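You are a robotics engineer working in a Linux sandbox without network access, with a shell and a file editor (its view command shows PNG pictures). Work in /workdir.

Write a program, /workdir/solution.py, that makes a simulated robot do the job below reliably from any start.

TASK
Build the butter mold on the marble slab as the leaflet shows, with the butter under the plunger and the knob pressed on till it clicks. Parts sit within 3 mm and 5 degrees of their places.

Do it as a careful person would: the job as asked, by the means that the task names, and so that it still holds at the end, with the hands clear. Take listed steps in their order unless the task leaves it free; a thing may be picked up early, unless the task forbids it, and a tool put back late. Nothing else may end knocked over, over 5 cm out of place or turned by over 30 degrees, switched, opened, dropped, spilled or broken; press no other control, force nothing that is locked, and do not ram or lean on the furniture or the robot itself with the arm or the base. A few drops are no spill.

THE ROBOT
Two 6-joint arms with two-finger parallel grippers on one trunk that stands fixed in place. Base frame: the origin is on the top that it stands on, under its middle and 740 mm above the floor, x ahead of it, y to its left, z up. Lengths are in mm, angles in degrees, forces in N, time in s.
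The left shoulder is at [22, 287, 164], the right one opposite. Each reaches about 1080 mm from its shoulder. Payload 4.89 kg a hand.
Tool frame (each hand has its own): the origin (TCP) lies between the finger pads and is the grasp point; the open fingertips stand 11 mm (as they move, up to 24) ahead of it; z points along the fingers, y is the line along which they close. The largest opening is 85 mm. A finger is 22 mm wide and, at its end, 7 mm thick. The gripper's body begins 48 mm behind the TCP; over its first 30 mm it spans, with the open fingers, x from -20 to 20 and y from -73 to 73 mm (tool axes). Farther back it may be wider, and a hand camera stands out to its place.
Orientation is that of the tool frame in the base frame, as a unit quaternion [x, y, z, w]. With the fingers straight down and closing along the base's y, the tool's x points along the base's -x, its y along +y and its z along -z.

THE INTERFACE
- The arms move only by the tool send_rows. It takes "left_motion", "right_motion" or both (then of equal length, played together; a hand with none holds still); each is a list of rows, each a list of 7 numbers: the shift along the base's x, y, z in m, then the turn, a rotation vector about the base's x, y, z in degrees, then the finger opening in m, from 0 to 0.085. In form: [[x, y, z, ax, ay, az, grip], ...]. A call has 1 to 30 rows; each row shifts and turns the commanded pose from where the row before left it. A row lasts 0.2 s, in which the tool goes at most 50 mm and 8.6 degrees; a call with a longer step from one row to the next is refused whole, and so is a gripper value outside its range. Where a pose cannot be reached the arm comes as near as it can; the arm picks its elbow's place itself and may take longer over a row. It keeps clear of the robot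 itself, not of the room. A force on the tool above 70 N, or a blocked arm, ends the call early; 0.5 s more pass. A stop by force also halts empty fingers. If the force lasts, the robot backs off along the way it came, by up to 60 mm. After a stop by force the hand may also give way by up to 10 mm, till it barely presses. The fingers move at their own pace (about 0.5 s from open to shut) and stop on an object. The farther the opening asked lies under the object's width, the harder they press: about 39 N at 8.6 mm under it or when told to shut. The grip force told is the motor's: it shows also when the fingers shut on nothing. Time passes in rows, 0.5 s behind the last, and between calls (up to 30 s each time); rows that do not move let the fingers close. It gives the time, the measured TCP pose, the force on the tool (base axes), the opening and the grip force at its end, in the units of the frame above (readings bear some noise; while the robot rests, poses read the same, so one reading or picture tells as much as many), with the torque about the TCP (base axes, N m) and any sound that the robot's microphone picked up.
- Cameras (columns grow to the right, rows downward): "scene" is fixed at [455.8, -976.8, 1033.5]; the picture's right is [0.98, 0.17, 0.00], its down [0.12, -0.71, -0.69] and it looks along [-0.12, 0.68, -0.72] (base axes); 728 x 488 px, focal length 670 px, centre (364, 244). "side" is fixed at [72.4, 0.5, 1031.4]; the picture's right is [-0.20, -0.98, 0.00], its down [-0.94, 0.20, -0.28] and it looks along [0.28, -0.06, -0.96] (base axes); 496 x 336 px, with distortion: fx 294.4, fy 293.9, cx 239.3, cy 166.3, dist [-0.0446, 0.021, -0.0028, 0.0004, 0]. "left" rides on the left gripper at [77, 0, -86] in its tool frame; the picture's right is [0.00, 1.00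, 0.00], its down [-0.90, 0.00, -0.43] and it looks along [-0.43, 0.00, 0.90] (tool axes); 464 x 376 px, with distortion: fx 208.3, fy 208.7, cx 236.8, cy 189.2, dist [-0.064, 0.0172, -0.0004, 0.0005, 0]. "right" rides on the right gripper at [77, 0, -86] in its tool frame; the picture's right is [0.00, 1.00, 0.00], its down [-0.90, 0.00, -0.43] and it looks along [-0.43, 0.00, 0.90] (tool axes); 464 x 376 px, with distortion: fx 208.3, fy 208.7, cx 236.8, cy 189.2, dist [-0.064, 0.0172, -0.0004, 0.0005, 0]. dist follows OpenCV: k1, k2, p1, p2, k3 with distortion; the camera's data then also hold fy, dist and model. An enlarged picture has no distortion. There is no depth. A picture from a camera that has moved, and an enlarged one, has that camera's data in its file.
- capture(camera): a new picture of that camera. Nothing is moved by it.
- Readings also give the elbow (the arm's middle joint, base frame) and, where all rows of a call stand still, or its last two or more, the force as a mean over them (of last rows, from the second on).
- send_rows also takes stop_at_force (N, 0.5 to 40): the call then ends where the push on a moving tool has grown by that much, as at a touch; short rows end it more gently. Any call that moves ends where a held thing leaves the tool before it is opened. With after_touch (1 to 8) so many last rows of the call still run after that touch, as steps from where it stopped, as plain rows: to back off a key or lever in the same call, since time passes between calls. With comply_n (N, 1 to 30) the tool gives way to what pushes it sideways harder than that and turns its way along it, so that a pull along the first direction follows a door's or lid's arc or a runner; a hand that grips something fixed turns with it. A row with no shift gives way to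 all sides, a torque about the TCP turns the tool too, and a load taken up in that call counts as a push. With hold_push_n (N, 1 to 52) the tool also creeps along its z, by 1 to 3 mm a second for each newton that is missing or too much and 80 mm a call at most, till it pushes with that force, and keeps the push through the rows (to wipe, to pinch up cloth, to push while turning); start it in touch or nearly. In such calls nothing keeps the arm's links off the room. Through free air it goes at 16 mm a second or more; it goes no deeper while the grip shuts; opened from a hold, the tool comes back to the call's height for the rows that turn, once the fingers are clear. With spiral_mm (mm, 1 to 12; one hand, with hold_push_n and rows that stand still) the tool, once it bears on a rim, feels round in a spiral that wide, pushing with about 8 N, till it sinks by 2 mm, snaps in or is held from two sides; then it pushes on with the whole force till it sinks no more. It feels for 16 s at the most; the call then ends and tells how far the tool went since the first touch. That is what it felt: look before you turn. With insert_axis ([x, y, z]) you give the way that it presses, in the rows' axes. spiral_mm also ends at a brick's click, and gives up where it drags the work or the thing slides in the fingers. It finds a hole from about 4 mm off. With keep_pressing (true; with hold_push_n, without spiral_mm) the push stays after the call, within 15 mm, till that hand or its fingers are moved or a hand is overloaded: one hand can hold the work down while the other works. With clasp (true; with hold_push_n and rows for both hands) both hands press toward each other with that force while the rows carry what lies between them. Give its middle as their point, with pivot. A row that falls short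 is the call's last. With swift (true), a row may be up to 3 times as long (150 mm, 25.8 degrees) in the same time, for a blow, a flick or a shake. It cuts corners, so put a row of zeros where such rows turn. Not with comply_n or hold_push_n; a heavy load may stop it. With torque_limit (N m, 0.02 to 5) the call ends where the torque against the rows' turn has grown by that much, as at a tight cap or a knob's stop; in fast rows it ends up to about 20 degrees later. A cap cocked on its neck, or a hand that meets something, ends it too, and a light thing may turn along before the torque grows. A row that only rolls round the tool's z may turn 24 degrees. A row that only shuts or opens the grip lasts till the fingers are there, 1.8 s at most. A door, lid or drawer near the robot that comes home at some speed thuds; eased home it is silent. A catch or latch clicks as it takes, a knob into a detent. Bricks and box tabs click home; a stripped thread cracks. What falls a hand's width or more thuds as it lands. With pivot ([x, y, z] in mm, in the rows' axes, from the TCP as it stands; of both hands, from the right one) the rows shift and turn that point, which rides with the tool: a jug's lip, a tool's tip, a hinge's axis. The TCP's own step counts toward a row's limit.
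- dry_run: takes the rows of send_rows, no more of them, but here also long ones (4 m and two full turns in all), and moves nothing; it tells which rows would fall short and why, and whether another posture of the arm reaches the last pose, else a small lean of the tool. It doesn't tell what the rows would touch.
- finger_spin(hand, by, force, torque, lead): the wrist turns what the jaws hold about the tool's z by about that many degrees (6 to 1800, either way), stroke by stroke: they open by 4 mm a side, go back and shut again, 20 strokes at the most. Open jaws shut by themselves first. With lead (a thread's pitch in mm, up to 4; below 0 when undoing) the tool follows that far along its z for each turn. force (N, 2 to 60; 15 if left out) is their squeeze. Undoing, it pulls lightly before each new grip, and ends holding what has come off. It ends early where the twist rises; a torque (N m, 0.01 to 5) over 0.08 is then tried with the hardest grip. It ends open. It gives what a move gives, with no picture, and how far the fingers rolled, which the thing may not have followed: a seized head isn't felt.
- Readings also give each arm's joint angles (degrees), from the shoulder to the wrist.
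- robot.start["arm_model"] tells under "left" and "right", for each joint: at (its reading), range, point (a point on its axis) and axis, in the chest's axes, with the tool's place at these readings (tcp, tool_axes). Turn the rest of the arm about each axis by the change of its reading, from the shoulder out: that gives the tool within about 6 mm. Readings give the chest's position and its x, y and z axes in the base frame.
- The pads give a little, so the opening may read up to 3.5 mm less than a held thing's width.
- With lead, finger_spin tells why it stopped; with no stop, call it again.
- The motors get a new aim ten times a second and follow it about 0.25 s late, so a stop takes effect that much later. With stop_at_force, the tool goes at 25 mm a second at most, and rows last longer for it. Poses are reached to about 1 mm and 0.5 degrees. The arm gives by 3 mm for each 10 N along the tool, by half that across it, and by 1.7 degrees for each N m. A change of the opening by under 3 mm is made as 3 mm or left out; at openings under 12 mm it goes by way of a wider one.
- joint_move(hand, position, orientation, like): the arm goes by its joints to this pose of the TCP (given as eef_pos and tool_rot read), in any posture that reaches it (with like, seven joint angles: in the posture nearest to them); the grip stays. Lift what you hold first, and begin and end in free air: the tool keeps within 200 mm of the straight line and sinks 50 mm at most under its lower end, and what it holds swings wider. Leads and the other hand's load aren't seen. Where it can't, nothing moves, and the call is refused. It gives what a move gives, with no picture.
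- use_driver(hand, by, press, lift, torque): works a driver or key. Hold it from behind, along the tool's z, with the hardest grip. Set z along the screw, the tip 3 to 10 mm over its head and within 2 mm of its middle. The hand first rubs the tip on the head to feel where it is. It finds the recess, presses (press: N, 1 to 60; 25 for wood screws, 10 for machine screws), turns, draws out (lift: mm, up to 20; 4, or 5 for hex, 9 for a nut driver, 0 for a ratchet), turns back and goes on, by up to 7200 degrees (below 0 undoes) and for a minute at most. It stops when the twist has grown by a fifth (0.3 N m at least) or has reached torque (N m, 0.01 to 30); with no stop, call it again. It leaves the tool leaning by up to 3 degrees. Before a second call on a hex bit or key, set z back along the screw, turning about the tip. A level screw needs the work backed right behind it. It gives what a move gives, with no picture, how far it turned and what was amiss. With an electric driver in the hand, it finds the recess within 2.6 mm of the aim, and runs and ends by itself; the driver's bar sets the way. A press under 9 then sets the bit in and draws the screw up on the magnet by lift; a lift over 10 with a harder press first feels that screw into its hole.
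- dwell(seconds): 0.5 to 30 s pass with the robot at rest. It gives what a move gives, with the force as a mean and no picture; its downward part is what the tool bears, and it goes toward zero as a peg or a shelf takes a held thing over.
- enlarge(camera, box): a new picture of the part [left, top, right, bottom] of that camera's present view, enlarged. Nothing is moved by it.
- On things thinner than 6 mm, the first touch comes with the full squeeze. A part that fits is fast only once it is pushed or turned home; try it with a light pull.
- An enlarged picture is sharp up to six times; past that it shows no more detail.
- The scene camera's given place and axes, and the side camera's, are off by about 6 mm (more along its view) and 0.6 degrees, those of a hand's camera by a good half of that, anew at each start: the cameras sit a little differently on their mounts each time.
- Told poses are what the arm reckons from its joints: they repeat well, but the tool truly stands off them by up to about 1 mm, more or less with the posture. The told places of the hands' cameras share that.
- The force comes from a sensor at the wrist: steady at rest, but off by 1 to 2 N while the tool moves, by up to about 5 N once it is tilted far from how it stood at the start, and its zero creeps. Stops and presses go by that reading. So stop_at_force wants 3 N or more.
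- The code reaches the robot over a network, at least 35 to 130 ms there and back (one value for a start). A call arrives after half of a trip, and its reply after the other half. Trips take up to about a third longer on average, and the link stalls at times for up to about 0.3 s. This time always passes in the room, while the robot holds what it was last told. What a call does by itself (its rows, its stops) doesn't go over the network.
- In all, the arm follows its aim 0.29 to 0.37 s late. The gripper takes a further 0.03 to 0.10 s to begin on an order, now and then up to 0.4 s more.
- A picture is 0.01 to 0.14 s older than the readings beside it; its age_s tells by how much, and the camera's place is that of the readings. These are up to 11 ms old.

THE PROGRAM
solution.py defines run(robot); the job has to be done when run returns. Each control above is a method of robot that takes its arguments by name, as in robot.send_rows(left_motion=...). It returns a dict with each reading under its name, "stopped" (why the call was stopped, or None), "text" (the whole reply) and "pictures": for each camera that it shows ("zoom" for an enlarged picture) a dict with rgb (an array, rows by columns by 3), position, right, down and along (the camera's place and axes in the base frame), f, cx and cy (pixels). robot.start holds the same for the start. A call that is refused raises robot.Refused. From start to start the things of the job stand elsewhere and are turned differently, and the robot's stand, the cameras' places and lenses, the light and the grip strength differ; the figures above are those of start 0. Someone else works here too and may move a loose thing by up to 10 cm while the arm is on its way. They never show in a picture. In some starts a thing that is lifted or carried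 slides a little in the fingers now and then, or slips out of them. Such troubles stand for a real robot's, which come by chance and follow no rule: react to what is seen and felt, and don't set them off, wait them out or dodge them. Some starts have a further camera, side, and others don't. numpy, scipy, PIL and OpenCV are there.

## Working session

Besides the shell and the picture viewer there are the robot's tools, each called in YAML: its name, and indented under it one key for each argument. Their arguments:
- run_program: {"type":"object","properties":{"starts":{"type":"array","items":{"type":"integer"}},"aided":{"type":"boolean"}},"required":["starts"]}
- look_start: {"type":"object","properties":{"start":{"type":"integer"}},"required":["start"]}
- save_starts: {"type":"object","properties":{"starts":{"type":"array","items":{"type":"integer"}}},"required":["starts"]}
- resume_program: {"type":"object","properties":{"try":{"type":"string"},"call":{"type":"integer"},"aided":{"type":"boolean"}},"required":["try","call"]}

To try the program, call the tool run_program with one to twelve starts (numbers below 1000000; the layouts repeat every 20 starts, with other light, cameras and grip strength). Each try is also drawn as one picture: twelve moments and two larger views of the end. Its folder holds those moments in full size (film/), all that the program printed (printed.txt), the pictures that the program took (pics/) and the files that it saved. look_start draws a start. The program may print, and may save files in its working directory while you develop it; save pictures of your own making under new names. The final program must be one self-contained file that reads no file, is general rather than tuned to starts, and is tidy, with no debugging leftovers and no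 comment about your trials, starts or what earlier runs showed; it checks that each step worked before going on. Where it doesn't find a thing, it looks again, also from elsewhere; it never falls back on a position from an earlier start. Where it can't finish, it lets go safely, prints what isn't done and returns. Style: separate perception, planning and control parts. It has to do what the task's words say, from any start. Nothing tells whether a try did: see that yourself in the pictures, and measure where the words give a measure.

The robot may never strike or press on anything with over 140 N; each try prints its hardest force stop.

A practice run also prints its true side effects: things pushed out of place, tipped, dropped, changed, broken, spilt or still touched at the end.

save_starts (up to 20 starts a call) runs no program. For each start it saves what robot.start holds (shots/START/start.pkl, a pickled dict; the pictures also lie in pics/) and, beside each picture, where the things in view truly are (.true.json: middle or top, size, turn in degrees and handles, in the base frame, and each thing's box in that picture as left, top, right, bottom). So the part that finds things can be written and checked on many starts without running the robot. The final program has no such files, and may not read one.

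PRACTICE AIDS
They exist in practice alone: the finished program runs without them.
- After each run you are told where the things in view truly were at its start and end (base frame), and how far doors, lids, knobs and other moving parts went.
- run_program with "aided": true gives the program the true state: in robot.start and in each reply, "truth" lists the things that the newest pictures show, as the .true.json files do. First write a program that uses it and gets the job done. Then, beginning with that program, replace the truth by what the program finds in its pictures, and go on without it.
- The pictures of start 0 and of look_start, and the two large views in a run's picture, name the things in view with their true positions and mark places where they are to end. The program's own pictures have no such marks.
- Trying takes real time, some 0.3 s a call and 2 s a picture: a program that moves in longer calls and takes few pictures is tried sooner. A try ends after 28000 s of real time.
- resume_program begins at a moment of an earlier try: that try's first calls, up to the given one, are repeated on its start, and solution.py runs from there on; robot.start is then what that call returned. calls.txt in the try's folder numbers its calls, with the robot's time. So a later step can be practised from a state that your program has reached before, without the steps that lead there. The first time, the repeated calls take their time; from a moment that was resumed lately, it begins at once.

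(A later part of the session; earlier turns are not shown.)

```bash
cd /workdir && ls && wc -l src/*.py && cat build.sh res.sh && cat src/00_head.py src/10_models.py
```

```text
__pycache__
build.sh
dev
mont.py
pics
res.sh
runs
shots
solution.py
src
src_v1
src_v2
start0
summ.py
    94 src/00_head.py
   438 src/10_models.py
   400 src/20_perception.py
   595 src/30_planning.py
   113 src/40_control.py
   510 src/50_job.py
  2150 total
#!/bin/bash
# usage: build.sh [extra files to append]
cd /workdir; cat src/[0-9]*.py "$@" > solution.py; python3 -m py_compile solution.py && wc -l solution.py
#!/bin/bash
# usage: res.sh RUN CALL [extras]: build a debug program that resumes from the saved state
cd /workdir; f=runs/$1/state_$2.pkl; shift; shift
python3 -c "print('\nRESUME =', repr(open('$f','rb').read()))" > /tmp/resume.py
./build.sh /tmp/resume.py dev/dbg.py "$@"
"""Builds the butter mold on the marble slab, in the order of the leaflet.

Parts of this file:
  geometry    rigid poses
  models      the shapes of the parts, the fixtures and the gripper, and the leaflet's steps
  perception  finds things in the hand cameras' pictures by colour, then fits their edges
  planning    arm kinematics, collision checks, routes, viewpoints, grasps and regrasps
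  control     moves, grips and pictures
  job         picks, places and checks each part, and recovers where something went wrong

Lengths are in mm, angles in degrees, forces in N. A pose is a 4 x 4 matrix.
"""
import contextlib
import functools
import itertools
from dataclasses import dataclass, field, replace

import cv2
import numpy as np
from scipy.spatial import ConvexHull
from scipy.spatial.transform import Rotation


class Trouble(Exception):
    """A step did not go as planned; it may be tried again after a fresh look."""


# ======================================================================================
# Geometry
# ======================================================================================

def pose(rotation=np.eye(3), position=(0, 0, 0)):
    matrix = np.eye(4)
    matrix[:3, :3], matrix[:3, 3] = rotation, position
    return matrix


def shift(x, y, z):
    return pose(position=(x, y, z))


def turn(axis, degrees):
    return pose(Rotation.from_euler(axis, degrees, degrees=True).as_matrix())


def twist(six):
    """The pose of a shift and a rotation vector."""
    return pose(Rotation.from_rotvec(six[3:], degrees=True).as_matrix(), six[:3])


def untwist(matrix):
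    return np.r_[matrix[:3, 3], Rotation.from_matrix(matrix[:3, :3]).as_rotvec(degrees=True)]


def inverse(matrix):
    return pose(matrix[:3, :3].T, -matrix[:3, :3].T @ matrix[:3, 3])


def apply(matrix, points):
    return np.asarray(points, float) @ matrix[:3, :3].T + matrix[:3, 3]


def length(vectors):
    return np.linalg.norm(vectors, axis=-1)


def unit(vectors):
    return vectors / np.maximum(length(vectors), 1e-9)[..., None]


def angle(a, b):
    return np.degrees(np.arccos(np.clip((unit(a) * unit(b)).sum(-1), -1, 1)))


def heading(matrix):
    return np.degrees(np.arctan2(matrix[1, 0], matrix[0, 0]))


def raised(matrix, height):
    return shift(0, 0, height) @ matrix


def line(start, end, step=8.0):
    """Poses from start to end; a degree of turn counts as three millimetres."""
    change = untwist(inverse(start) @ end)
    count = int(np.ceil(max(length(change[:3]), 3 * length(change[3:]), 1e-3) / step))
    return np.array([start @ twist(change * part) for part in np.linspace(0, 1, count + 1)])


UP = np.array([0.0, 0.0, 1.0])
DOWN = turn("y", 180)
ALL_TURNS = np.array([pose(matrix) for matrix in Rotation.random(3000, 0).as_matrix()])


# ======================================================================================
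# Models
# ======================================================================================

class Solid:
    """A convex piece of a shape."""

    def __init__(self, rings, colour=None):
        points = np.concatenate(rings)
        hull = ConvexHull(points)
        self.corners = points[hull.vertices]
        self.faces = points[hull.simplices]
        self.planes = np.unique(hull.equations.round(3), axis=0)
        self.low, self.high = points.min(0), points.max(0)
        self.colour = colour

    def inside(self):
        """Points well inside, on a grid."""
        counts = np.ceil((self.high - self.low) / 9).astype(int)
        axes = [low + (high - low) * (np.arange(n) + 0.5) / n
                for low, high, n in zip(self.low, self.high, counts)]
        grid = np.array(list(itertools.product(*axes)))
        return grid[self.distance(grid, 1) < -2]

    def distance(self, points, horizon):
        """A lower bound of each point's distance, below zero inside."""
        result = length(points - points.clip(self.low, self.high))
        near = result < horizon
        by_planes = (points[near] @ self.planes[:, :3].T + self.planes[:, 3]).max(1)
        result[near] = np.where(result[near] > 0, np.maximum(result[near], by_planes), by_planes)
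        return result

    def hides(self, points, eye, swell):
        """Which points have this solid, grown by swell, between them and the eye."""
        middle, rays = (self.low + self.high) / 2, eye - points
        near = length(np.cross(middle - points, unit(rays))) < length(self.high - middle) + 2
        height = points[near] @ self.planes[:, :3].T + self.planes[:, 3] - swell
        slope = rays[near] @ self.planes[:, :3].T
        crossing = -height / np.where(np.abs(slope) < 1e-9, 1e-9, slope)
        entering = slope <= -1e-9
        near[near] = (np.where(entering, crossing, 0).max(1).clip(min=0)
                      < np.where(entering, 1, crossing).min(1).clip(max=1))
        return near


@dataclass(eq=False)
class Grip:
    """A way to hold a part: the tool's pose in the part's frame."""
    tool: np.ndarray
    width: float
    cost: float


class Shape:
    """A rigid body: convex solids that hide and collide, and the edges that pictures show.

    The rests are the ways in which it can lie on the table, the handiest one first.
    """

    def __init__(self, name, solids, edges=None, symmetries=(np.eye(4),), rests=(np.eye(4),),
                 grips=()):
        self.name, self.solids, self.colour = name, solids, solids[0].colour
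        self.symmetries, self.rests, self.grips = np.array(symmetries), rests, grips
        self.grip_tools = np.array([grip.tool for grip in grips])
        self.grip_costs = np.array([grip.cost for grip in grips])
        self.corners = np.concatenate([solid.corners for solid in solids])
        self.centre = (self.corners.min(0) + self.corners.max(0)) / 2
        self.radius = length(self.corners - self.centre).max()
        if edges is not None:
            counts = np.maximum(1, (length(edges[:, 1] - edges[:, 0]) / 2.5).round()).astype(int)
            parts = np.concatenate([(np.arange(n) + 0.5) / n for n in counts])[:, None]
            start, end, self.left, self.right = np.repeat(edges, counts, 0).transpose(1, 0, 2)
            self.marks, self.tangents = start + parts * (end - start), unit(end - start)
            self.sharp = angle(self.left, self.right) > 42

    def skin(self):
        """Points all over the surface, for collision checks."""
        points = []
        for a, b, c in np.concatenate([solid.faces for solid in self.solids]):
            n = int(max(length(b - a), length(c - a), length(c - b)) / 5) + 1
            i, j = np.array([(i, j) for i in range(n + 1) for j in range(n + 1 - i)]).T / n
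            points.append(a + np.outer(i, b - a) + np.outer(j, c - a))
        points = np.concatenate([self.corners] + points)
        return points[np.unique(np.floor(points / 7), axis=0, return_index=True)[1]]

    def grounded(self, turned):
        """The pose with that turn, the middle over the origin and the lowest point at zero."""
        centred = turned @ shift(*-self.centre)
        return raised(centred, -apply(centred, self.corners)[:, 2].min())


@dataclass(eq=False)
class Thing:
    shape: Shape
    pose: np.ndarray = field(default_factory=lambda: np.eye(4))

    def __str__(self):
        return self.shape.name

    @property
    def centre(self):
        return apply(self.pose, self.shape.centre)

    @property
    def corners(self):
        return apply(self.pose, self.shape.corners)

    def distance(self, points, horizon):
        """A lower bound of each point's distance; it is tight up to the horizon."""
        result = length(points - self.centre) - self.shape.radius
        near = result < horizon
        if near.any():
            local = apply(inverse(self.pose), points[near])
            result[near] = np.min([s.distance(local, horizon) for s in self.shape.solids], axis=0)
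        return result

    def hides(self, points, eye, swell):
        hidden = length(np.cross(self.centre - points, unit(eye - points))) < self.shape.radius + 2
        if hidden.any():
            into = inverse(self.pose)
            local, eye = apply(into, points[hidden]), apply(into, eye)
            hidden[hidden] = np.any([s.hides(local, eye, swell) for s in self.shape.solids], axis=0)
        return hidden

    def nearest(self, wanted):
        """Of the poses that look like the wanted one, the one least turned from this thing's."""
        if self.shape is KNOB:
            (xx, xy), (yx, yy) = (inverse(wanted) @ self.pose)[:2, :2]
            return wanted @ turn("z", np.degrees(np.arctan2(yx - xy, xx + yy)))
        return max(wanted @ self.shape.symmetries,
                   key=lambda option: np.sum(option[:3, :3] * self.pose[:3, :3]))

    def deviation(self, wanted):
        """How far the middle is from the wanted pose (mm) and how far it is turned (degrees)."""
        return (length(self.centre - apply(wanted, self.shape.centre)),
                length(untwist(inverse(self.nearest(wanted)) @ self.pose)[3:]))


def rectangle(size_x, size_y, radius=0.0, at=(0, 0)):
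    corners = np.array([[1, 1], [-1, 1], [-1, -1], [1, -1]]) * (
        np.array([size_x, size_y]) / 2 - radius) + at
    if not radius:
        return corners
    arcs = np.radians(np.linspace(0, 90, 5) + 90 * np.arange(4)[:, None])
    return (corners[:, None] + radius * np.dstack([np.cos(arcs), np.sin(arcs)])).reshape(-1, 2)


def prism(outline, *heights):
    return [np.c_[outline, np.full(len(outline), z)] for z in heights]


def lathe(profile, x=0.0):
    arc = np.radians(np.arange(0, 360, 12))
    return [np.c_[x + r * np.cos(arc), r * np.sin(arc), np.full(len(arc), z)] for r, z in profile]


def block(xs, ys, zs):
    return [np.array(list(itertools.product(xs, ys, zs)), float)]


def plank(half_outline):
    """A board 10 mm thick, standing in the xz plane, from the right half of its outline."""
    x, z = np.array(half_outline + [(-x, z) for x, z in half_outline[::-1]], float).T
    return [np.c_[x, np.full(len(x), y), z] for y in (5, -5)]


def edges_of(rings, hollow=False):
    """Edges of the surface through the rings: start, end and the normals of both faces."""
    rings = np.array(rings)
    onward = np.roll(rings, -1, 1)
    across = onward - rings
    walls = unit(np.cross(across[:-1] + across[1:], rings[1:] - rings[:-1])) * (-1 if hollow else 1)
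    cap = np.broadcast_to(unit(np.cross(rings[0], onward[0]).sum(0)), rings[:1].shape)
    faces = np.concatenate([-cap, walls, cap])
    around = np.stack([rings, onward, faces[:-1], faces[1:]], 2)
    along = np.stack([rings[:-1], rings[1:], walls, np.roll(walls, 1, 1)], 2)
    return np.concatenate([around, along]).reshape(-1, 4, 3)


def fingertip_reach(opening):
    """How far the fingertips stand ahead of the TCP; the fingers swing on links of 57 mm."""
    return np.sqrt(57.1 ** 2 - (opening / 2 - 4.9) ** 2) - 32.4


def grips(width, point, depth, leans=(0,), frame=np.eye(4), cost=0.0):
    """Grips that close along the frame's y and come from its +z, leaning about y.

    The lower corner of their pads, which are 22 mm wide, lies depth under the point.
    """
    return [Grip(shift(*point) @ frame @ shift(0, 0, 11 * np.sin(np.radians(abs(lean))) - depth)
                 @ turn("y", lean) @ DOWN @ turn("z", flip) @ shift(0, 0, -fingertip_reach(width)),
                 width, cost + abs(lean) / 10)
            for lean in leans for flip in (0, 180)]


def spread(limit, step):
    return np.arange(-limit, limit + 1, step)


def half_turns(axes, centre=(0, 0, 0)):
    """The identity and the half turns about the given axes through the centre."""
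    there = shift(*centre)
    return [np.eye(4)] + [there @ turn(axis, 180) @ inverse(there) for axis in axes]


def mirrored(some_grips, symmetries):
    return [Grip(same @ grip.tool, grip.width, grip.cost)
            for same in symmetries for grip in some_grips]


def board_grips(half_length, height, offsets):
    """By the faces from above; besides, by the faces from other sides or across the height."""
    found = []
    for x in offsets:
        found += grips(10, (x, 0, height), 32, spread(50, 10), cost=abs(x) / 8)
    spare = grips(10, (half_length, 0, height / 2), 22, spread(60, 20), turn("y", 90), 8)
    for x in (0, half_length - 12):
        spare += grips(10, (x, 0, 0), 22, spread(60, 20), turn("y", 180), 8)
    spare += grips(10, (half_length - 12, 0, height), 22, spread(60, 20), cost=8)
    for x in (0, half_length - 9, -half_length + 9, half_length / 2.5, -half_length / 2.5):
        for depth in (8, 6):
            spare += grips(height, (x, -5, height / 2), depth, spread(60, 15), turn("x", 90), 16 - depth)
    return found + mirrored(spare, half_turns("z"))


def make_long_board():
    outline = plank([(75, 0), (75, 60), (55.5, 60), (55.5, 34), (44.5, 34), (44.5, 60)])
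    pieces = [((-75, 75), (0, 34)), ((-44.5, 44.5), (0, 60)), ((55.5, 75), (0, 60)),
              ((-75, -55.5), (0, 60))]
    return Shape("long board", [Solid(block(xs, (-5, 5), zs), "light") for xs, zs in pieces],
                 edges_of(outline), half_turns("z"), BLOCK_RESTS,
                 board_grips(75, 60, (0, -20, 20)))


def make_short_board():
    outline = plank([(26.5, 0), (26.5, 26), (37.5, 26), (37.5, 0), (52, 0), (52, 52)])
    pieces = [((-52, 52), (26, 52)), ((-26.5, 26.5), (0, 52)), ((37.5, 52), (0, 52)),
              ((-52, -37.5), (0, 52))]
    peg = lathe([(4, 52), (4, 67), (3, 68)])
    solids = [Solid(block(xs, (-5, 5), zs), "dark") for xs, zs in pieces] + [Solid(peg, "light")]
    return Shape("short board", solids, np.r_[edges_of(outline), edges_of(peg)], half_turns("z"),
                 BLOCK_RESTS, board_grips(52, 52, (0, -8, 8)))


def make_butter():
    rounding = [(4 - 4 * np.sin(a), 4 - 4 * np.cos(a)) for a in np.radians([15, 45, 75, 90])]
    levels = rounding + [(inset, 30 - z) for inset, z in rounding[::-1]]
    rings = [prism(rectangle(84 - 2 * inset, 48 - 2 * inset, 4 - inset), z)[0]
             for inset, z in levels]
    symmetries = half_turns("xyz", (0, 0, 15))
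    ways = []
    for x in (-15, 0, 15):
        ways += grips(48, (x, 0, 30), 13, spread(45, 15), cost=abs(x) / 8)
    ways += grips(48, (42, 0, 15), 18, spread(45, 15), turn("y", 90), 8)
    for x in (-28, 0, 28):
        ways += grips(30, (x, 24, 15), 18, spread(45, 15), turn("x", -90), 8)
    return Shape("butter", [Solid(rings, "butter")], edges_of(rings), symmetries, BLOCK_RESTS,
                 mirrored(ways, symmetries))


def make_plunger():
    pieces = [prism(rectangle(88, 52), 0, 11), lathe([(8, 11), (8, 55.5), (6.5, 57)]),
              lathe([(5, 57), (5, 65.5), (3.5, 67)])]
    ways = []
    for yaw, lean in itertools.product((0, 90, 45, 135), spread(105, 15)):
        ways += grips(16, (0, 0, 42), 14, frame=turn("z", yaw) @ turn("y", lean),
                      cost=abs(lean) / 10 + (yaw % 90 > 0))
    for x in (-32, 0, 32):
        ways += grips(52, (x, 0, 0), 10, spread(45, 15), turn("y", 180), 10)
    for x in (-32, 32):
        ways += grips(52, (x, 0, 11), 9, spread(45, 15), cost=10)
        ways += grips(11, (x, 0, 5.5), 8, spread(45, 15), turn("y", 90 * np.sign(x))
                      @ turn("z", 90), 10)
    return Shape("plunger", [Solid(rings, "light") for rings in pieces],
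                 np.concatenate([edges_of(rings) for rings in pieces]), half_turns("z"),
                 [np.eye(4), turn("x", 108), turn("y", 125)], ways)


def make_yoke():
    body = prism(rectangle(132, 36, 8), 0, 12)
    holes = [lathe([(r, 0), (r, 12)], x) for r, x in ((8.9, 0), (4.65, -50), (4.65, 50))]
    symmetries = half_turns("xyz", (0, 0, 6))
    ways = []
    for x in (0, 12, 25, 38, 50):
        for depth in (10, 8):
            ways += grips(36, (x, 0, 12), depth, spread(70, 10), cost=x / 12 + (10 - depth))
        ways += grips(12, (x, 18, 6), 18, spread(45, 15), turn("x", -90), 10)
    ways += grips(36, (66, 0, 6), 22, spread(20, 20), turn("y", 90), 10)
    return Shape("yoke", [Solid(body, "dark")],
                 np.concatenate([edges_of(body)] + [edges_of(hole, True) for hole in holes]),
                 symmetries, BLOCK_RESTS, mirrored(ways, symmetries))


def make_knob():
    head = lathe([(10.5, 12), (17.5, 16), (19, 22), (19, 27), (15, 33), (7, 36)])
    neck = lathe([(10.5, 0), (10.5, 12)])
    socket = edges_of(lathe([(6.4, 0), (5.2, 1.2)]), True)[:30]
    symmetries = [turn("z", yaw) for yaw in range(0, 360, 15)]
    ways = [grip for lean in range(-165, 181, 15)
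            for grip in grips(38, (0, 0, 24), 10, frame=turn("y", lean), cost=abs(lean) / 10)]
    return Shape("knob", [Solid(head, "dark"), Solid(neck, "dark")],
                 np.r_[edges_of(head), edges_of(neck), socket], symmetries,
                 [np.eye(4), turn("x", 75), turn("x", 180)], mirrored(ways, symmetries[:12]))


def make_slab():
    body = prism(rectangle(190, 140), 0, 28)
    grooves = [edges_of(prism(rectangle(151.6, 11.2, at=(0, y)), 20, 28), True) for y in (-32, 32)]
    return Shape("slab", [Solid(body, "white")], np.concatenate([edges_of(body)] + grooves),
                 half_turns("z"))


def make_green_board(name, width, ribs, rib_top):
    pieces = [prism(rectangle(width, 230, 12), 0, 8)] + [prism(rib, 8, rib_top) for rib in ribs]
    return Shape(name, [Solid(rings, "green") for rings in pieces],
                 np.concatenate([edges_of(rings) for rings in pieces]))


@functools.lru_cache(maxsize=None)
def gripper(opening, with_housing=True):
    """The gripper in the tool frame; without its housing, what its own camera sees of it."""
    half, tip = opening / 2, fingertip_reach(opening)
    knuckle_y, knuckle_z = 64 + opening / 9, -66 - opening / 5
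    pieces = [block((-20, 20), (-26, 26), (-48,)) + block((-22, 22), (-43, 43), (-78, -100))]
    for side in (1, -1):
        pieces.append(block((-11, 11), (side * half, side * (half + 7.5)), (tip - 38, tip)))
        pieces.append(block((-9, 9), (side * (half + 2), side * (half + 14)), (tip - 42, tip - 6)))
        pieces.append(block((-14, 14), (side * (half + 2), side * (half + 22)), (tip - 39,))
                      + block((-19.5, 19.5), (side * (half + 1), side * (half + 16)), (tip - 47,))
                      + block((-19.5, 19.5), (side * 7, side * 20), (-88,))
                      + block((-14, 14), (side * knuckle_y,), (knuckle_z - 6, knuckle_z + 6)))
    if with_housing:
        pieces += [[ring[::3] for ring in lathe([(40, -150), (40, -97)])],
                   block((-58, -36), (-16, 16), (-122, -84)),
                   block((64, 103), (-16, 16), (-118, -79)),
                   block((36, 70), (-9, 9), (-124, -98))]
    return Shape("gripper", [Solid(rings) for rings in pieces])


@functools.lru_cache(maxsize=None)
def rod(radius, span):
    rings = lathe([(radius, -20), (radius, span + 20)])
    return Shape("link", [Solid([ring[::3] for ring in rings])])


BLOCK_RESTS = (np.eye(4), turn("y", 90), turn("x", 90))
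LONG, SHORT, BUTTER = make_long_board(), make_short_board(), make_butter()
PLUNGER, YOKE, KNOB, SLAB = make_plunger(), make_yoke(), make_knob(), make_slab()
TRAY = make_green_board("tray", 220, [rectangle(8, 60, at=(x, -70)) for x in (-30, 30)], 18)
RACK = make_green_board("rack", 200, [rectangle(60, 6, at=(0, y + side))
                                      for y in (-81, -27, 27, 81) for side in (-8.8, 8.8)], 20)
# The leaflet's frame lies in the middle of its front foot, with x toward the wall.
LEAFLET = Shape("leaflet", [Solid(block((-3, 196), (-215, 215), (0,))
                                  + block((145, 160), (-215, 215), (268,)))])
CAMERA_POST = Shape("camera post", [Solid(block((-120, 75), (-60, 60), (0, 150))),
                                    Solid(block((-400, 25), (-30, 30), (150,))
                                          + block((-400, -100), (-30, 30), (900,)))])
CAMERA = pose(Rotation.from_matrix(np.array([[0, 1, 0], [-0.902, 0, -0.431],
                                             [-0.431, 0, 0.902]]).T).as_matrix(), (77, 0, -86))


@dataclass(frozen=True, eq=False)
class Step:
    """A part and its place in the slab's frame.

    It first engages entry above that place. The guides are points of earlier steps' parts,
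    in the slab's frame, that it has to meet wherever they truly are.
    """
    name: str
    shape: Shape
    place: np.ndarray
    entry: float
    guides: tuple = ()


WALLS = ((0, (0, 32, 75)), (1, (0, -32, 75)), (2, (50, 0, 75)), (3, (-50, 0, 75)))
STEPS = (
    Step("first long board", LONG, shift(0, 32, 20), 8),
    Step("second long board", LONG, shift(0, -32, 20), 8),
    Step("first short board", SHORT, shift(50, 0, 28) @ turn("z", 90), 52,
         ((0, (50, 32, 70)), (1, (50, -32, 70)))),
    Step("second short board", SHORT, shift(-50, 0, 28) @ turn("z", 90), 52,
         ((0, (-50, 32, 70)), (1, (-50, -32, 70)))),
    Step("butter", BUTTER, shift(0, 0, 28), 52, WALLS),
    Step("plunger", PLUNGER, shift(0, 0, 58), 22, WALLS),
    Step("yoke", YOKE, shift(0, 0, 80), 45, ((2, (50, 0, 92)), (3, (-50, 0, 92)))),
    Step("knob", KNOB, shift(0, 0, 115), 10, ((5, (0, 0, 122)),)),
)


class Scene:
    """What is known of the table: the things on it, those lost from sight, and those built in."""

    def __init__(self):
        self.things = [Thing(CAMERA_POST)]
        self.lost, self.built = [], []
        self.slab = Thing(SLAB)
        self.wall = 700.0
        self.setbacks, self.chance = 0, np.random.default_rng(0)

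    @property
    def mold(self):
        return [self.slab] + self.built

    def cheapest(self, costs, count=None):
        """The indices of the finite costs, in rising order; setbacks bring other options up."""
        shaken = costs + 0.7 * self.setbacks * self.chance.random(len(costs))
        return np.argsort(shaken)[:np.isfinite(costs).sum()][:count]

    def loose(self, shape):
        return [thing for thing in self.things if thing.shape is shape and thing not in self.built]

    def lose(self, thing):
        self.things = [other for other in self.things if other is not thing]
        self.lost = [other for other in self.lost if other is not thing] + [thing]

    def regain(self, thing, place):
        self.lost.remove(thing)
        self.things.append(thing)
        thing.pose = place

    def seat(self, step):
        """The pose that the step's part has to take, given where its guides truly are."""
        wanted = self.slab.pose @ step.place
        if not step.guides:
            return wanted
        meant = apply(self.slab.pose, [point for _, point in step.guides])
        found = np.array([apply(self.built[index].pose @ inverse(self.built[index].nearest(
            self.slab.pose @ STEPS[index].place)), point)
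            for (index, _), point in zip(step.guides, meant)])
        before, after = ((points - points.mean(0)) @ [1, 1j, 0] for points in (meant, found))
        yaw = np.angle(np.vdot(before, after), deg=True) if len(meant) == 2 else 0
        return (shift(*found.mean(0)[:2], 0) @ turn("z", yaw) @ shift(*-meant.mean(0)[:2], 0)
                @ wanted)
```

```bash
cd /workdir && cat src/20_perception.py
```

```text
# ======================================================================================
# Perception
# ======================================================================================

# Each material's brightness range, and its redness and yellowness at the brightness levels.
LEVELS = (12, 35, 80, 140, 210)
MATERIALS = {
    "light": ((18, 255), (0.24, 0.23, 0.18, 0.14, 0.08), (0.39, 0.39, 0.30, 0.24, 0.18)),
    "dark": ((0, 140), (0.50, 0.43, 0.36, 0.28, 0.25), (0.42, 0.39, 0.23, 0.17, 0.15)),
    "butter": ((30, 255), (0.18, 0.17, 0.15, 0.11, 0.05), (0.60, 0.60, 0.59, 0.55, 0.40)),
    "white": ((95, 255), (0.09, 0.09, 0.05, 0.02, 0.00), (0.13, 0.13, 0.06, 0.02, 0.00)),
    "green": ((0, 150), (-0.11, -0.15, -0.17, -0.18, -0.18), (0.19, 0.13, 0.07, 0.05, 0.05)),
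    "table": ((0, 120), (0.21, 0.19, 0.14, 0.12, 0.12), (0.18, 0.16, 0.09, 0.08, 0.08)),
    "grey": ((0, 95), (0.05, 0.05, 0.05, 0.05, 0.05), (0.05, 0.05, 0.05, 0.05, 0.05)),
}
# How far a fit may move a pose: shifts along and turns about x, y and z.
FREE = np.array([20, 20, 20, 20, 20, 20.0])
GROUNDED = np.array([20, 20, 0.6, 20, 20, 20])
LEVEL = np.array([20, 20, 0.01, 0.01, 0.01, 20])
SNUG = np.array([0.2, 0.2, 0.2, 0.2, 0.2, 0.2])
FIXED = np.full(6, 0.001)
ARM_ERROR = np.array([0.5, 0.5, 0.5, 0.1, 0.1, 0.1])
MOUNT_ERROR = np.array([3, 3, 6, 0.3, 0.3, 0.3])
COARSE, FINE = (9, 7, 5, 3.5, 2.5, 1.5, 1), (3.5, 2.5, 1.5, 1, 0.7)
SEEN, SURE, PLAIN = 0.42, 0.55, 0.7     # agreements: found, confirmed, beyond doubt


def materials_of(rgb):
    """For each material, the pixels that look most like it."""
    red, green, blue = np.log(rgb + 6).transpose(2, 0, 1)
    misfits = []
    for (darkest, brightest), redness, yellowness in MATERIALS.values():
        a = red - green - np.interp(rgb[..., 1], LEVELS, redness)
        b = green - blue - np.interp(rgb[..., 1], LEVELS, yellowness)
        light = green - green.clip(np.log(darkest + 6), np.log(brightest + 6))
        misfits.append(a * a - 1.3 * a * b + b * b + 0.1 * light * light)
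    best = np.argmin(misfits, axis=0)
    return {name: best == index for index, name in enumerate(MATERIALS)}


def white_balance(rgb):
    """The gains that make the brightest things, the slab and the leaflet, a light grey."""
    pixels = rgb.reshape(-1, 3)[rgb.max(2).ravel() < 252]
    return 200 / np.median(pixels[pixels.min(1) >= np.percentile(pixels.min(1), 96)], axis=0)


class View:
    """A hand camera's picture, with the camera's pose and the robot's parts that block it."""

    def __init__(self, picture, gains, mount, screens):
        axes = np.array([picture["right"], picture["down"], picture["along"]]).T
        self.mounted = pose(Rotation.from_matrix(axes).as_matrix(), picture["position"]) @ mount
        self.pose, self.screens = self.mounted, screens
        self.focal, self.middle = picture["f"], np.array([picture["cx"], picture["cy"]]) - 0.5
        self.rgb = cv2.GaussianBlur((picture["rgb"] * gains).astype(np.float32), (0, 0), 0.8)
        self.size = np.array(self.rgb.shape[1::-1])
        self.masks = materials_of(self.rgb)

    @property
    def eye(self):
        return self.pose[:3, 3]

    def project(self, points):
        local = apply(inverse(self.pose), points)
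        return self.middle + self.focal * local[..., :2] / np.maximum(local[..., 2:], 1)

    def scale(self, point):
        """Pixels per millimetre at the point."""
        return self.focal / max(apply(inverse(self.pose), point)[2], 30)

    def rays(self, pixels):
        """The pixels' directions in the camera's frame."""
        flat = (np.asarray(pixels) - self.middle) / self.focal
        return np.concatenate([flat, np.ones_like(flat[..., :1])], -1)

    def onto_level(self, pixels, height):
        rays = self.rays(pixels) @ self.pose[:3, :3].T
        return self.eye + rays * (height - self.eye[2]) / np.minimum(rays[..., 2:], -1e-3)

    def shows(self, points, others):
        """Which points lie in the picture with no other thing in front of them."""
        pixels = self.project(points)
        shown = np.all((pixels > 3) & (pixels < self.size - 4), axis=1)
        for things, swell in ((self.screens, 1.5), (others, -1.0)):
            for thing in things:
                shown[shown] = ~thing.hides(points[shown], self.eye, swell)
        return shown

    def outlines(self, thing, colour=None):
        """The outline of each of the thing's solids, as far as it lies ahead, in pixels."""
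        found = []
        for solid in thing.shape.solids:
            corners = apply(inverse(self.pose) @ thing.pose, solid.corners)
            ahead, behind = corners[corners[:, 2] > 20], corners[corners[:, 2] <= 20][:, None]
            if len(ahead) and colour in (None, solid.colour):
                cuts = ahead + (behind - ahead) * (ahead[:, 2:] - 20) / (ahead - behind)[..., 2:]
                pixels = self.project(apply(self.pose, np.r_[ahead, cuts.reshape(-1, 3)]))
                found.append(cv2.convexHull(pixels.astype(np.float32))[:, 0])
        return found

    def cover(self, things, colour=None):
        return painted([outline for thing in things for outline in self.outlines(thing, colour)],
                       self.size)


def painted(outlines, size):
    mask = np.zeros(size[::-1], np.uint8)
    for outline in outlines:
        cv2.fillConvexPoly(mask, (outline * 8).round().astype(np.int32), 1, shift=3)
    return mask


def grown(mask, pixels):
    """The mask widened by so many pixels, or narrowed where they are below zero."""
    kernel = cv2.getStructuringElement(cv2.MORPH_ELLIPSE, (2 * int(np.ceil(abs(pixels))) + 1,) * 2)
    return (cv2.dilate if pixels > 0 else cv2.erode)(mask.astype(np.uint8), kernel) > 0


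def sampled(image, pixels):
    x, y = pixels.astype(np.float32).transpose(2, 0, 1)
    return cv2.remap(image, x, y, cv2.INTER_LINEAR, borderMode=cv2.BORDER_REPLICATE)


@dataclass
class Matches:
    """Marks of a shape, and for each the plane through the eye in which its edge was seen."""
    marks: np.ndarray
    planes: np.ndarray
    weights: np.ndarray
    offsets: np.ndarray


def match_edges(thing, view, scenery, reach):
    """Looks across each visible edge of the thing for the nearest strong change of colour."""
    shape, others = thing.shape, [other for other in scenery if other is not thing]
    toward = apply(inverse(thing.pose), view.eye) - shape.marks
    left, right = (toward * shape.left).sum(1) > 0, (toward * shape.right).sum(1) > 0
    keep = (left != right) | (left & shape.sharp & (reach < 6))
    keep[keep] = view.shows(apply(thing.pose, shape.marks[keep]), others)
    keep[keep] = ~thing.hides(apply(thing.pose, shape.marks[keep]), view.eye, -0.25)
    if keep.sum() < 5:
        return None
    marks, on_outline = shape.marks[keep], (left != right)[keep]
    pixels, onward, outward = (view.project(apply(thing.pose, marks + 0.1 * step)) for step in
                               (0, shape.tangents[keep], (shape.left + shape.right)[keep]))
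    along = unit(onward - pixels)
    across = along[:, ::-1] * [-1, 1]
    across *= np.where((across * (outward - pixels)).sum(1) < 0, -1, 1)[:, None]

    scale = view.scale(thing.centre)
    span = max(2.0, reach * scale)
    steps = np.arange(-np.ceil(span) - 2, np.ceil(span) + 2.1, 0.5)
    lines = pixels[:, None] + steps[:, None] * across[:, None]
    colours = sum(sampled(view.rgb, lines + side * along[:, None]) for side in (-1.5, 0, 1.5)) / 3
    own = sampled(view.masks[shape.colour].astype(np.float32), lines)
    change = length(colours[:, 2:] - colours[:, :-2])
    before, peak, after = change[:, 2:-4], change[:, 3:-3], change[:, 4:-2]
    leaving = (own[:, :-8] - own[:, 8:]).clip(0, 1) * on_outline[:, None]
    scores = (np.sqrt(peak) * (peak >= before) * (peak >= after) * (peak > 3)
              * np.exp(-(steps[4:-4] / span) ** 2) * (1 + min(reach, 4) * leaving))
    best = np.arange(len(marks)), scores.argmax(1)
    before, peak, after = before[best], peak[best], after[best]
    offsets = steps[4:-4][best[1]] + 0.25 * (
        (before - after) / np.minimum(before - 2 * peak + after, -1e-6)).clip(-1, 1)
    found = pixels + offsets[:, None] * across
    planes = unit(np.cross(view.rays(found), view.rays(found + along)))
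    return Matches(marks, planes, (scores[best] > 0) * np.minimum(peak / 12, 1), offsets / scale)


def fit(freedoms, views, scenery, reaches, mount_freedom=FIXED):
    """Moves the things, each within its freedom, until their edges lie on those in the views.

    Each view's camera gives a little too. Gives the change of the mount that all views share.
    """
    things = list(freedoms)
    spreads = np.array([*freedoms.values(), *[ARM_ERROR] * len(views), mount_freedom], float)
    moved, columns = np.zeros(spreads.shape), np.arange(spreads.size).reshape(-1, 6)
    for view in views:
        view.pose = view.mounted
    for reach in reaches:
        found = [(index, slot, view, match_edges(thing, view, scenery, reach))
                 for index, thing in enumerate(things)
                 for slot, view in enumerate(views, len(things))]
        for _ in range(3):
            normal, gradient = np.diag(spreads.ravel() ** -2), (moved / spreads ** 2).ravel()
            for index, slot, view, matches in found:
                if matches is not None:
                    errors, weights, by_thing, by_camera = misfit(things[index], view, matches, reach)
                    slopes = np.c_[by_thing, by_camera, by_camera]
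                    used = columns[[index, slot, -1]].ravel()
                    normal[np.ix_(used, used)] += (slopes.T * weights) @ slopes
                    gradient[used] += slopes.T @ (weights * errors)
            step = -np.linalg.solve(normal, gradient).reshape(-1, 6)
            moved += step
            for thing, six in zip(things, step):
                thing.pose = shift(*thing.centre) @ twist(six) @ shift(*-thing.centre) @ thing.pose
            for view, six in zip(views, moved[len(things):]):
                view.pose = view.mounted @ twist(moved[-1] + six)
    return twist(moved[-1])


def misfit(thing, view, matches, reach):
    """Each mark's distance from its plane, its weight, and how thing and camera change it."""
    scale, points = view.scale(thing.centre), apply(thing.pose, matches.marks)
    local, planes = apply(inverse(view.pose), points), matches.planes @ view.pose[:3, :3].T
    errors = (local * matches.planes).sum(1)
    leeway = max(reach / 4, 0.5 / scale)
    return (errors, matches.weights / (1 + (errors / leeway) ** 2) * min(scale / 2, 1) ** 2,
            np.c_[planes, np.radians(np.cross(points - thing.centre, planes))],
            -np.c_[matches.planes, np.radians(np.cross(local, matches.planes))])


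def colours_met(thing, view, scenery):
    """For each point inside the thing that the view shows, whether it has the right colour."""
    others, met = [other for other in scenery if other is not thing], []
    for solid in thing.shape.solids:
        points = apply(thing.pose, solid.inside)
        x, y = view.project(points[view.shows(points, others)]).round().astype(int).T
        met += list(view.masks[solid.colour][y, x])
    return met


def agreement(thing, views, scenery):
    """From 0 to 1, how well the edges and the colours in the views bear the thing's pose out."""
    scores, weights = [0], [20]
    for view in views:
        matches, colours = match_edges(thing, view, scenery, 1.0), colours_met(thing, view, scenery)
        if matches is not None and colours:
            close = abs(matches.offsets) < max(0.7, 1 / view.scale(thing.centre))
            scores.append(np.mean(close & (matches.weights > 0.3)) * np.mean(colours))
            weights.append(4 * len(matches.marks))
    return np.average(scores, weights=weights) * (thing.corners[:, 2].min() > -6)


def gone_from(view, things, scenery):
    """The things of which the view should show much, but whose colour is not there."""
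    shown = [(thing, colours_met(thing, view, scenery)) for thing in things]
    return [thing for thing, met in shown if np.mean(met or [1]) < 0.45
            and len(met) > 0.4 * sum(len(solid.inside) for solid in thing.shape.solids)]


def evidence_for(colour, view, known, wall):
    """Per pixel: 1 for that colour, -1 for the background, 0 where known things are in the way."""
    evidence = np.where(view.masks[colour], 1, -1).astype(np.float32)
    ground = view.onto_level(np.dstack(np.meshgrid(*map(np.arange, view.size))), 20)
    evidence[(ground[..., 0] > wall) | (ground[..., 0] < -80) | (abs(ground[..., 1]) > 600)] = -1
    explained = view.cover(known, colour) | view.cover(view.screens)
    explained |= view.cover([thing for thing in known if thing.shape is LEAFLET])
    evidence[grown(explained, 3 * view.scale(view.onto_level(view.size / 2, 20)))] = 0
    return cv2.GaussianBlur(evidence, (0, 0), 0.8)


def blobs_in(evidence, least_area):
    """The middles of the larger patches of the colour."""
    patches = grown(grown(evidence > 0, -1), 2).astype(np.uint8)
    _, _, stats, middles = cv2.connectedComponentsWithStats(patches)
    areas = stats[1:, cv2.CC_STAT_AREA]
    return [middles[1 + index] for index in np.argsort(-areas)[:6] if areas[index] > least_area]


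def slide_outline(thing, view, evidence, reach):
    """Slides the thing's outline over the evidence: the best score, and its middle's pixel then."""
    scale = view.scale(thing.centre)
    shrink = min(1.0, 26 / (thing.shape.radius * scale))
    outlines = [outline * shrink for outline in view.outlines(thing, thing.shape.colour)]
    if not outlines:
        return 0, view.project(thing.centre)
    rim, slack = max(2, 5 * scale * shrink), int(reach * scale * shrink) + 1
    corner = np.floor(np.concatenate(outlines).min(0) - rim - 1)
    size = (np.concatenate(outlines).max(0) + rim + 3 - corner).astype(int).clip(max=300)
    inside = painted([outline - corner for outline in outlines], size) > 0
    around = grown(inside, rim) & ~inside
    template = inside / max(inside.sum(), 1) - around / max(around.sum(), 1)
    patch = cv2.warpAffine(evidence, np.c_[np.eye(2) * shrink, slack - corner],
                           tuple(map(int, size + 2 * slack)))
    _, score, _, place = cv2.minMaxLoc(cv2.matchTemplate(patch, template.astype(np.float32),
                                                         cv2.TM_CCORR))
    return score / 2, view.project(thing.centre) + (np.array(place) - slack) / shrink


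def crossing(views, pixels, height):
    """The point nearest to the pixels' rays; with only one ray, the height decides."""
    matrix, vector = 0.01 * np.outer(UP, UP), 0.01 * height * UP
    for view, pixel in zip(views, pixels):
        ray = unit(view.pose[:3, :3] @ view.rays(pixel))
        aside = np.eye(3) - np.outer(ray, ray)
        matrix, vector = matrix + aside, vector + aside @ view.eye
    return np.linalg.solve(matrix, vector)


@functools.lru_cache(maxsize=None)
def lying_poses(shape, askew):
    """The ways in which the shape rests, or may lie askew, with its middle over the origin."""
    turns = [turn("z", yaw) @ rest for rest in shape.rests for yaw in range(0, 360, 10)]
    if askew:
        turns = ALL_TURNS
    same, kept = shape.symmetries[:, :3, :3], []
    least = 1 + 2 * np.cos(np.radians(22 if askew else 8))
    for turned in turns:
        if not kept or np.einsum("kij,sij->ks", np.array(kept)[:, :3, :3],
                                 turned[:3, :3] @ same).max() < least:
            kept.append(turned)
    return [shape.grounded(turned) for turned in kept]


def poses_under(shape, view, pixel, support, askew=False):
    """Poses of the shape on a support of that height, with its middle at the pixel."""
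    for lying in lying_poses(shape, askew):
        x, y, _ = view.onto_level(pixel, support + apply(lying, shape.centre)[2])
        yield shift(x, y, support) @ lying


def best_guesses(shape, guesses, views, evidences, count):
    """Slides each guess onto the colour in the views; gives the best ones that differ."""
    tried = []
    for guess in guesses:
        thing = Thing(shape, guess)
        height = thing.centre[2]
        for reach in (max(15, 0.6 * shape.radius), 6):
            scores, pixels = zip(*(slide_outline(thing, view, evidence, reach)
                                   for view, evidence in zip(views, evidences)))
            thing.pose = shift(*(crossing(views, pixels, height) - thing.centre)) @ thing.pose
        tried.append((np.mean(scores), thing))
    kept = []
    for score, thing in sorted(tried, key=lambda pair: -pair[0]):
        if len(kept) < count and all(distance > 15 or degrees > 24 for distance, degrees in
                                     (thing.deviation(other) for _, other in kept)):
            kept.append((score, thing.pose))
    return kept


def best_fit(thing, guesses, views, scenery, freedom=FREE):
    """Fits the thing from each guess and leaves it at the best; gives that fit's agreement."""
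    def attempt(guess, reaches):
        thing.pose = guess
        fit({thing: freedom}, views, scenery, reaches)
        return agreement(thing, views, scenery), thing.pose

    results = [attempt(guess, COARSE) for guess in guesses]
    score, best = max(results, key=lambda result: result[0])
    if 0.25 < score < 0.75 and freedom is not LEVEL:
        middle = shift(*thing.shape.centre)
        results += [attempt(best @ middle @ turn(axis, lean) @ inverse(middle), COARSE[1:])
                    for axis in "xy" for lean in (-7, 7)]
    return attempt(max(results, key=lambda result: result[0])[1], FINE)[0]


def supports_under(scene, view, pixel):
    """The heights of what a part at that pixel may lie on: the table or a board, and the mold."""
    heights = [height for height in (28, 80) if any(
        thing.distance(view.onto_level([pixel], height + 10), 30)[0] < 30
        and thing.corners[:, 2].max() > height - 3 for thing in scene.mold)]
    return [6] + heights


def locate(part, views, scene):
    """Fits a part that lies about where it is thought to, perhaps turned; gives the agreement."""
    shape, expected = part.shape, part.pose
    known = [thing for thing in scene.things if thing is not part]
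    evidences = [evidence_for(shape.colour, view, known, scene.wall) for view in views]
    pixel, support = views[0].project(part.centre), part.corners[:, 2].min()
    results = []
    for askew in (False, True):
        guesses = best_guesses(shape, poses_under(shape, views[0], pixel, support, askew),
                               views, evidences, 5)
        score = best_fit(part, [expected] + [guess for _, guess in guesses], views, known)
        results.append((score, part.pose))
        if score > PLAIN:
            break
    score, part.pose = max(results, key=lambda result: result[0])
    return score


def slid_poses(tool, hold):
    """Poses into which a held part may have slid or swung between the pads."""
    return [tool @ shift(0, 0, 12 + depth) @ turn("y", swing) @ shift(0, 0, -12) @ hold
            for depth in (0, 9) for swing in (-45, -30, -15, 0, 15, 30, 45)]


def leaflet_in(views):
    """Finds the leaflet by its foot, a long step from the table to white paper; or None."""
    across = np.linspace(-200, 200, 21)
    paper = [(x, y, 1.7 * x) for x in (4, 10) for y in across]
    table = [(-x, y, 0) for x in (4, 12) for y in across]
    beside = [(x, side * y, 1.7 * x) for x in (4, 8, 12) for y in (218, 230) for side in (1, -1)]
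    signs = np.repeat([1, -1], [len(paper), len(table + beside)])
    places = np.array(list(itertools.product(range(300, 720, 4), range(-300, 300, 8), [0])))
    tried = []
    for yaw in range(-24, 25, 3):
        probes = places[:, None] + apply(turn("z", yaw), paper + table + beside)
        votes = 0
        for view in views:
            evidence = np.where(view.masks["white"], 1, -1) * (1 - view.cover(view.screens))
            votes += sampled(np.pad(evidence, 1).astype(np.float32), view.project(probes) + 1)
        scores = np.sign(votes) @ signs / len(signs)
        tried.append((scores.max(), yaw, places[scores.argmax()]))
    score, yaw, place = max(tried, key=lambda entry: entry[0])
    return Thing(LEAFLET, shift(*place) @ turn("z", yaw)) if score > 0.6 else None
```

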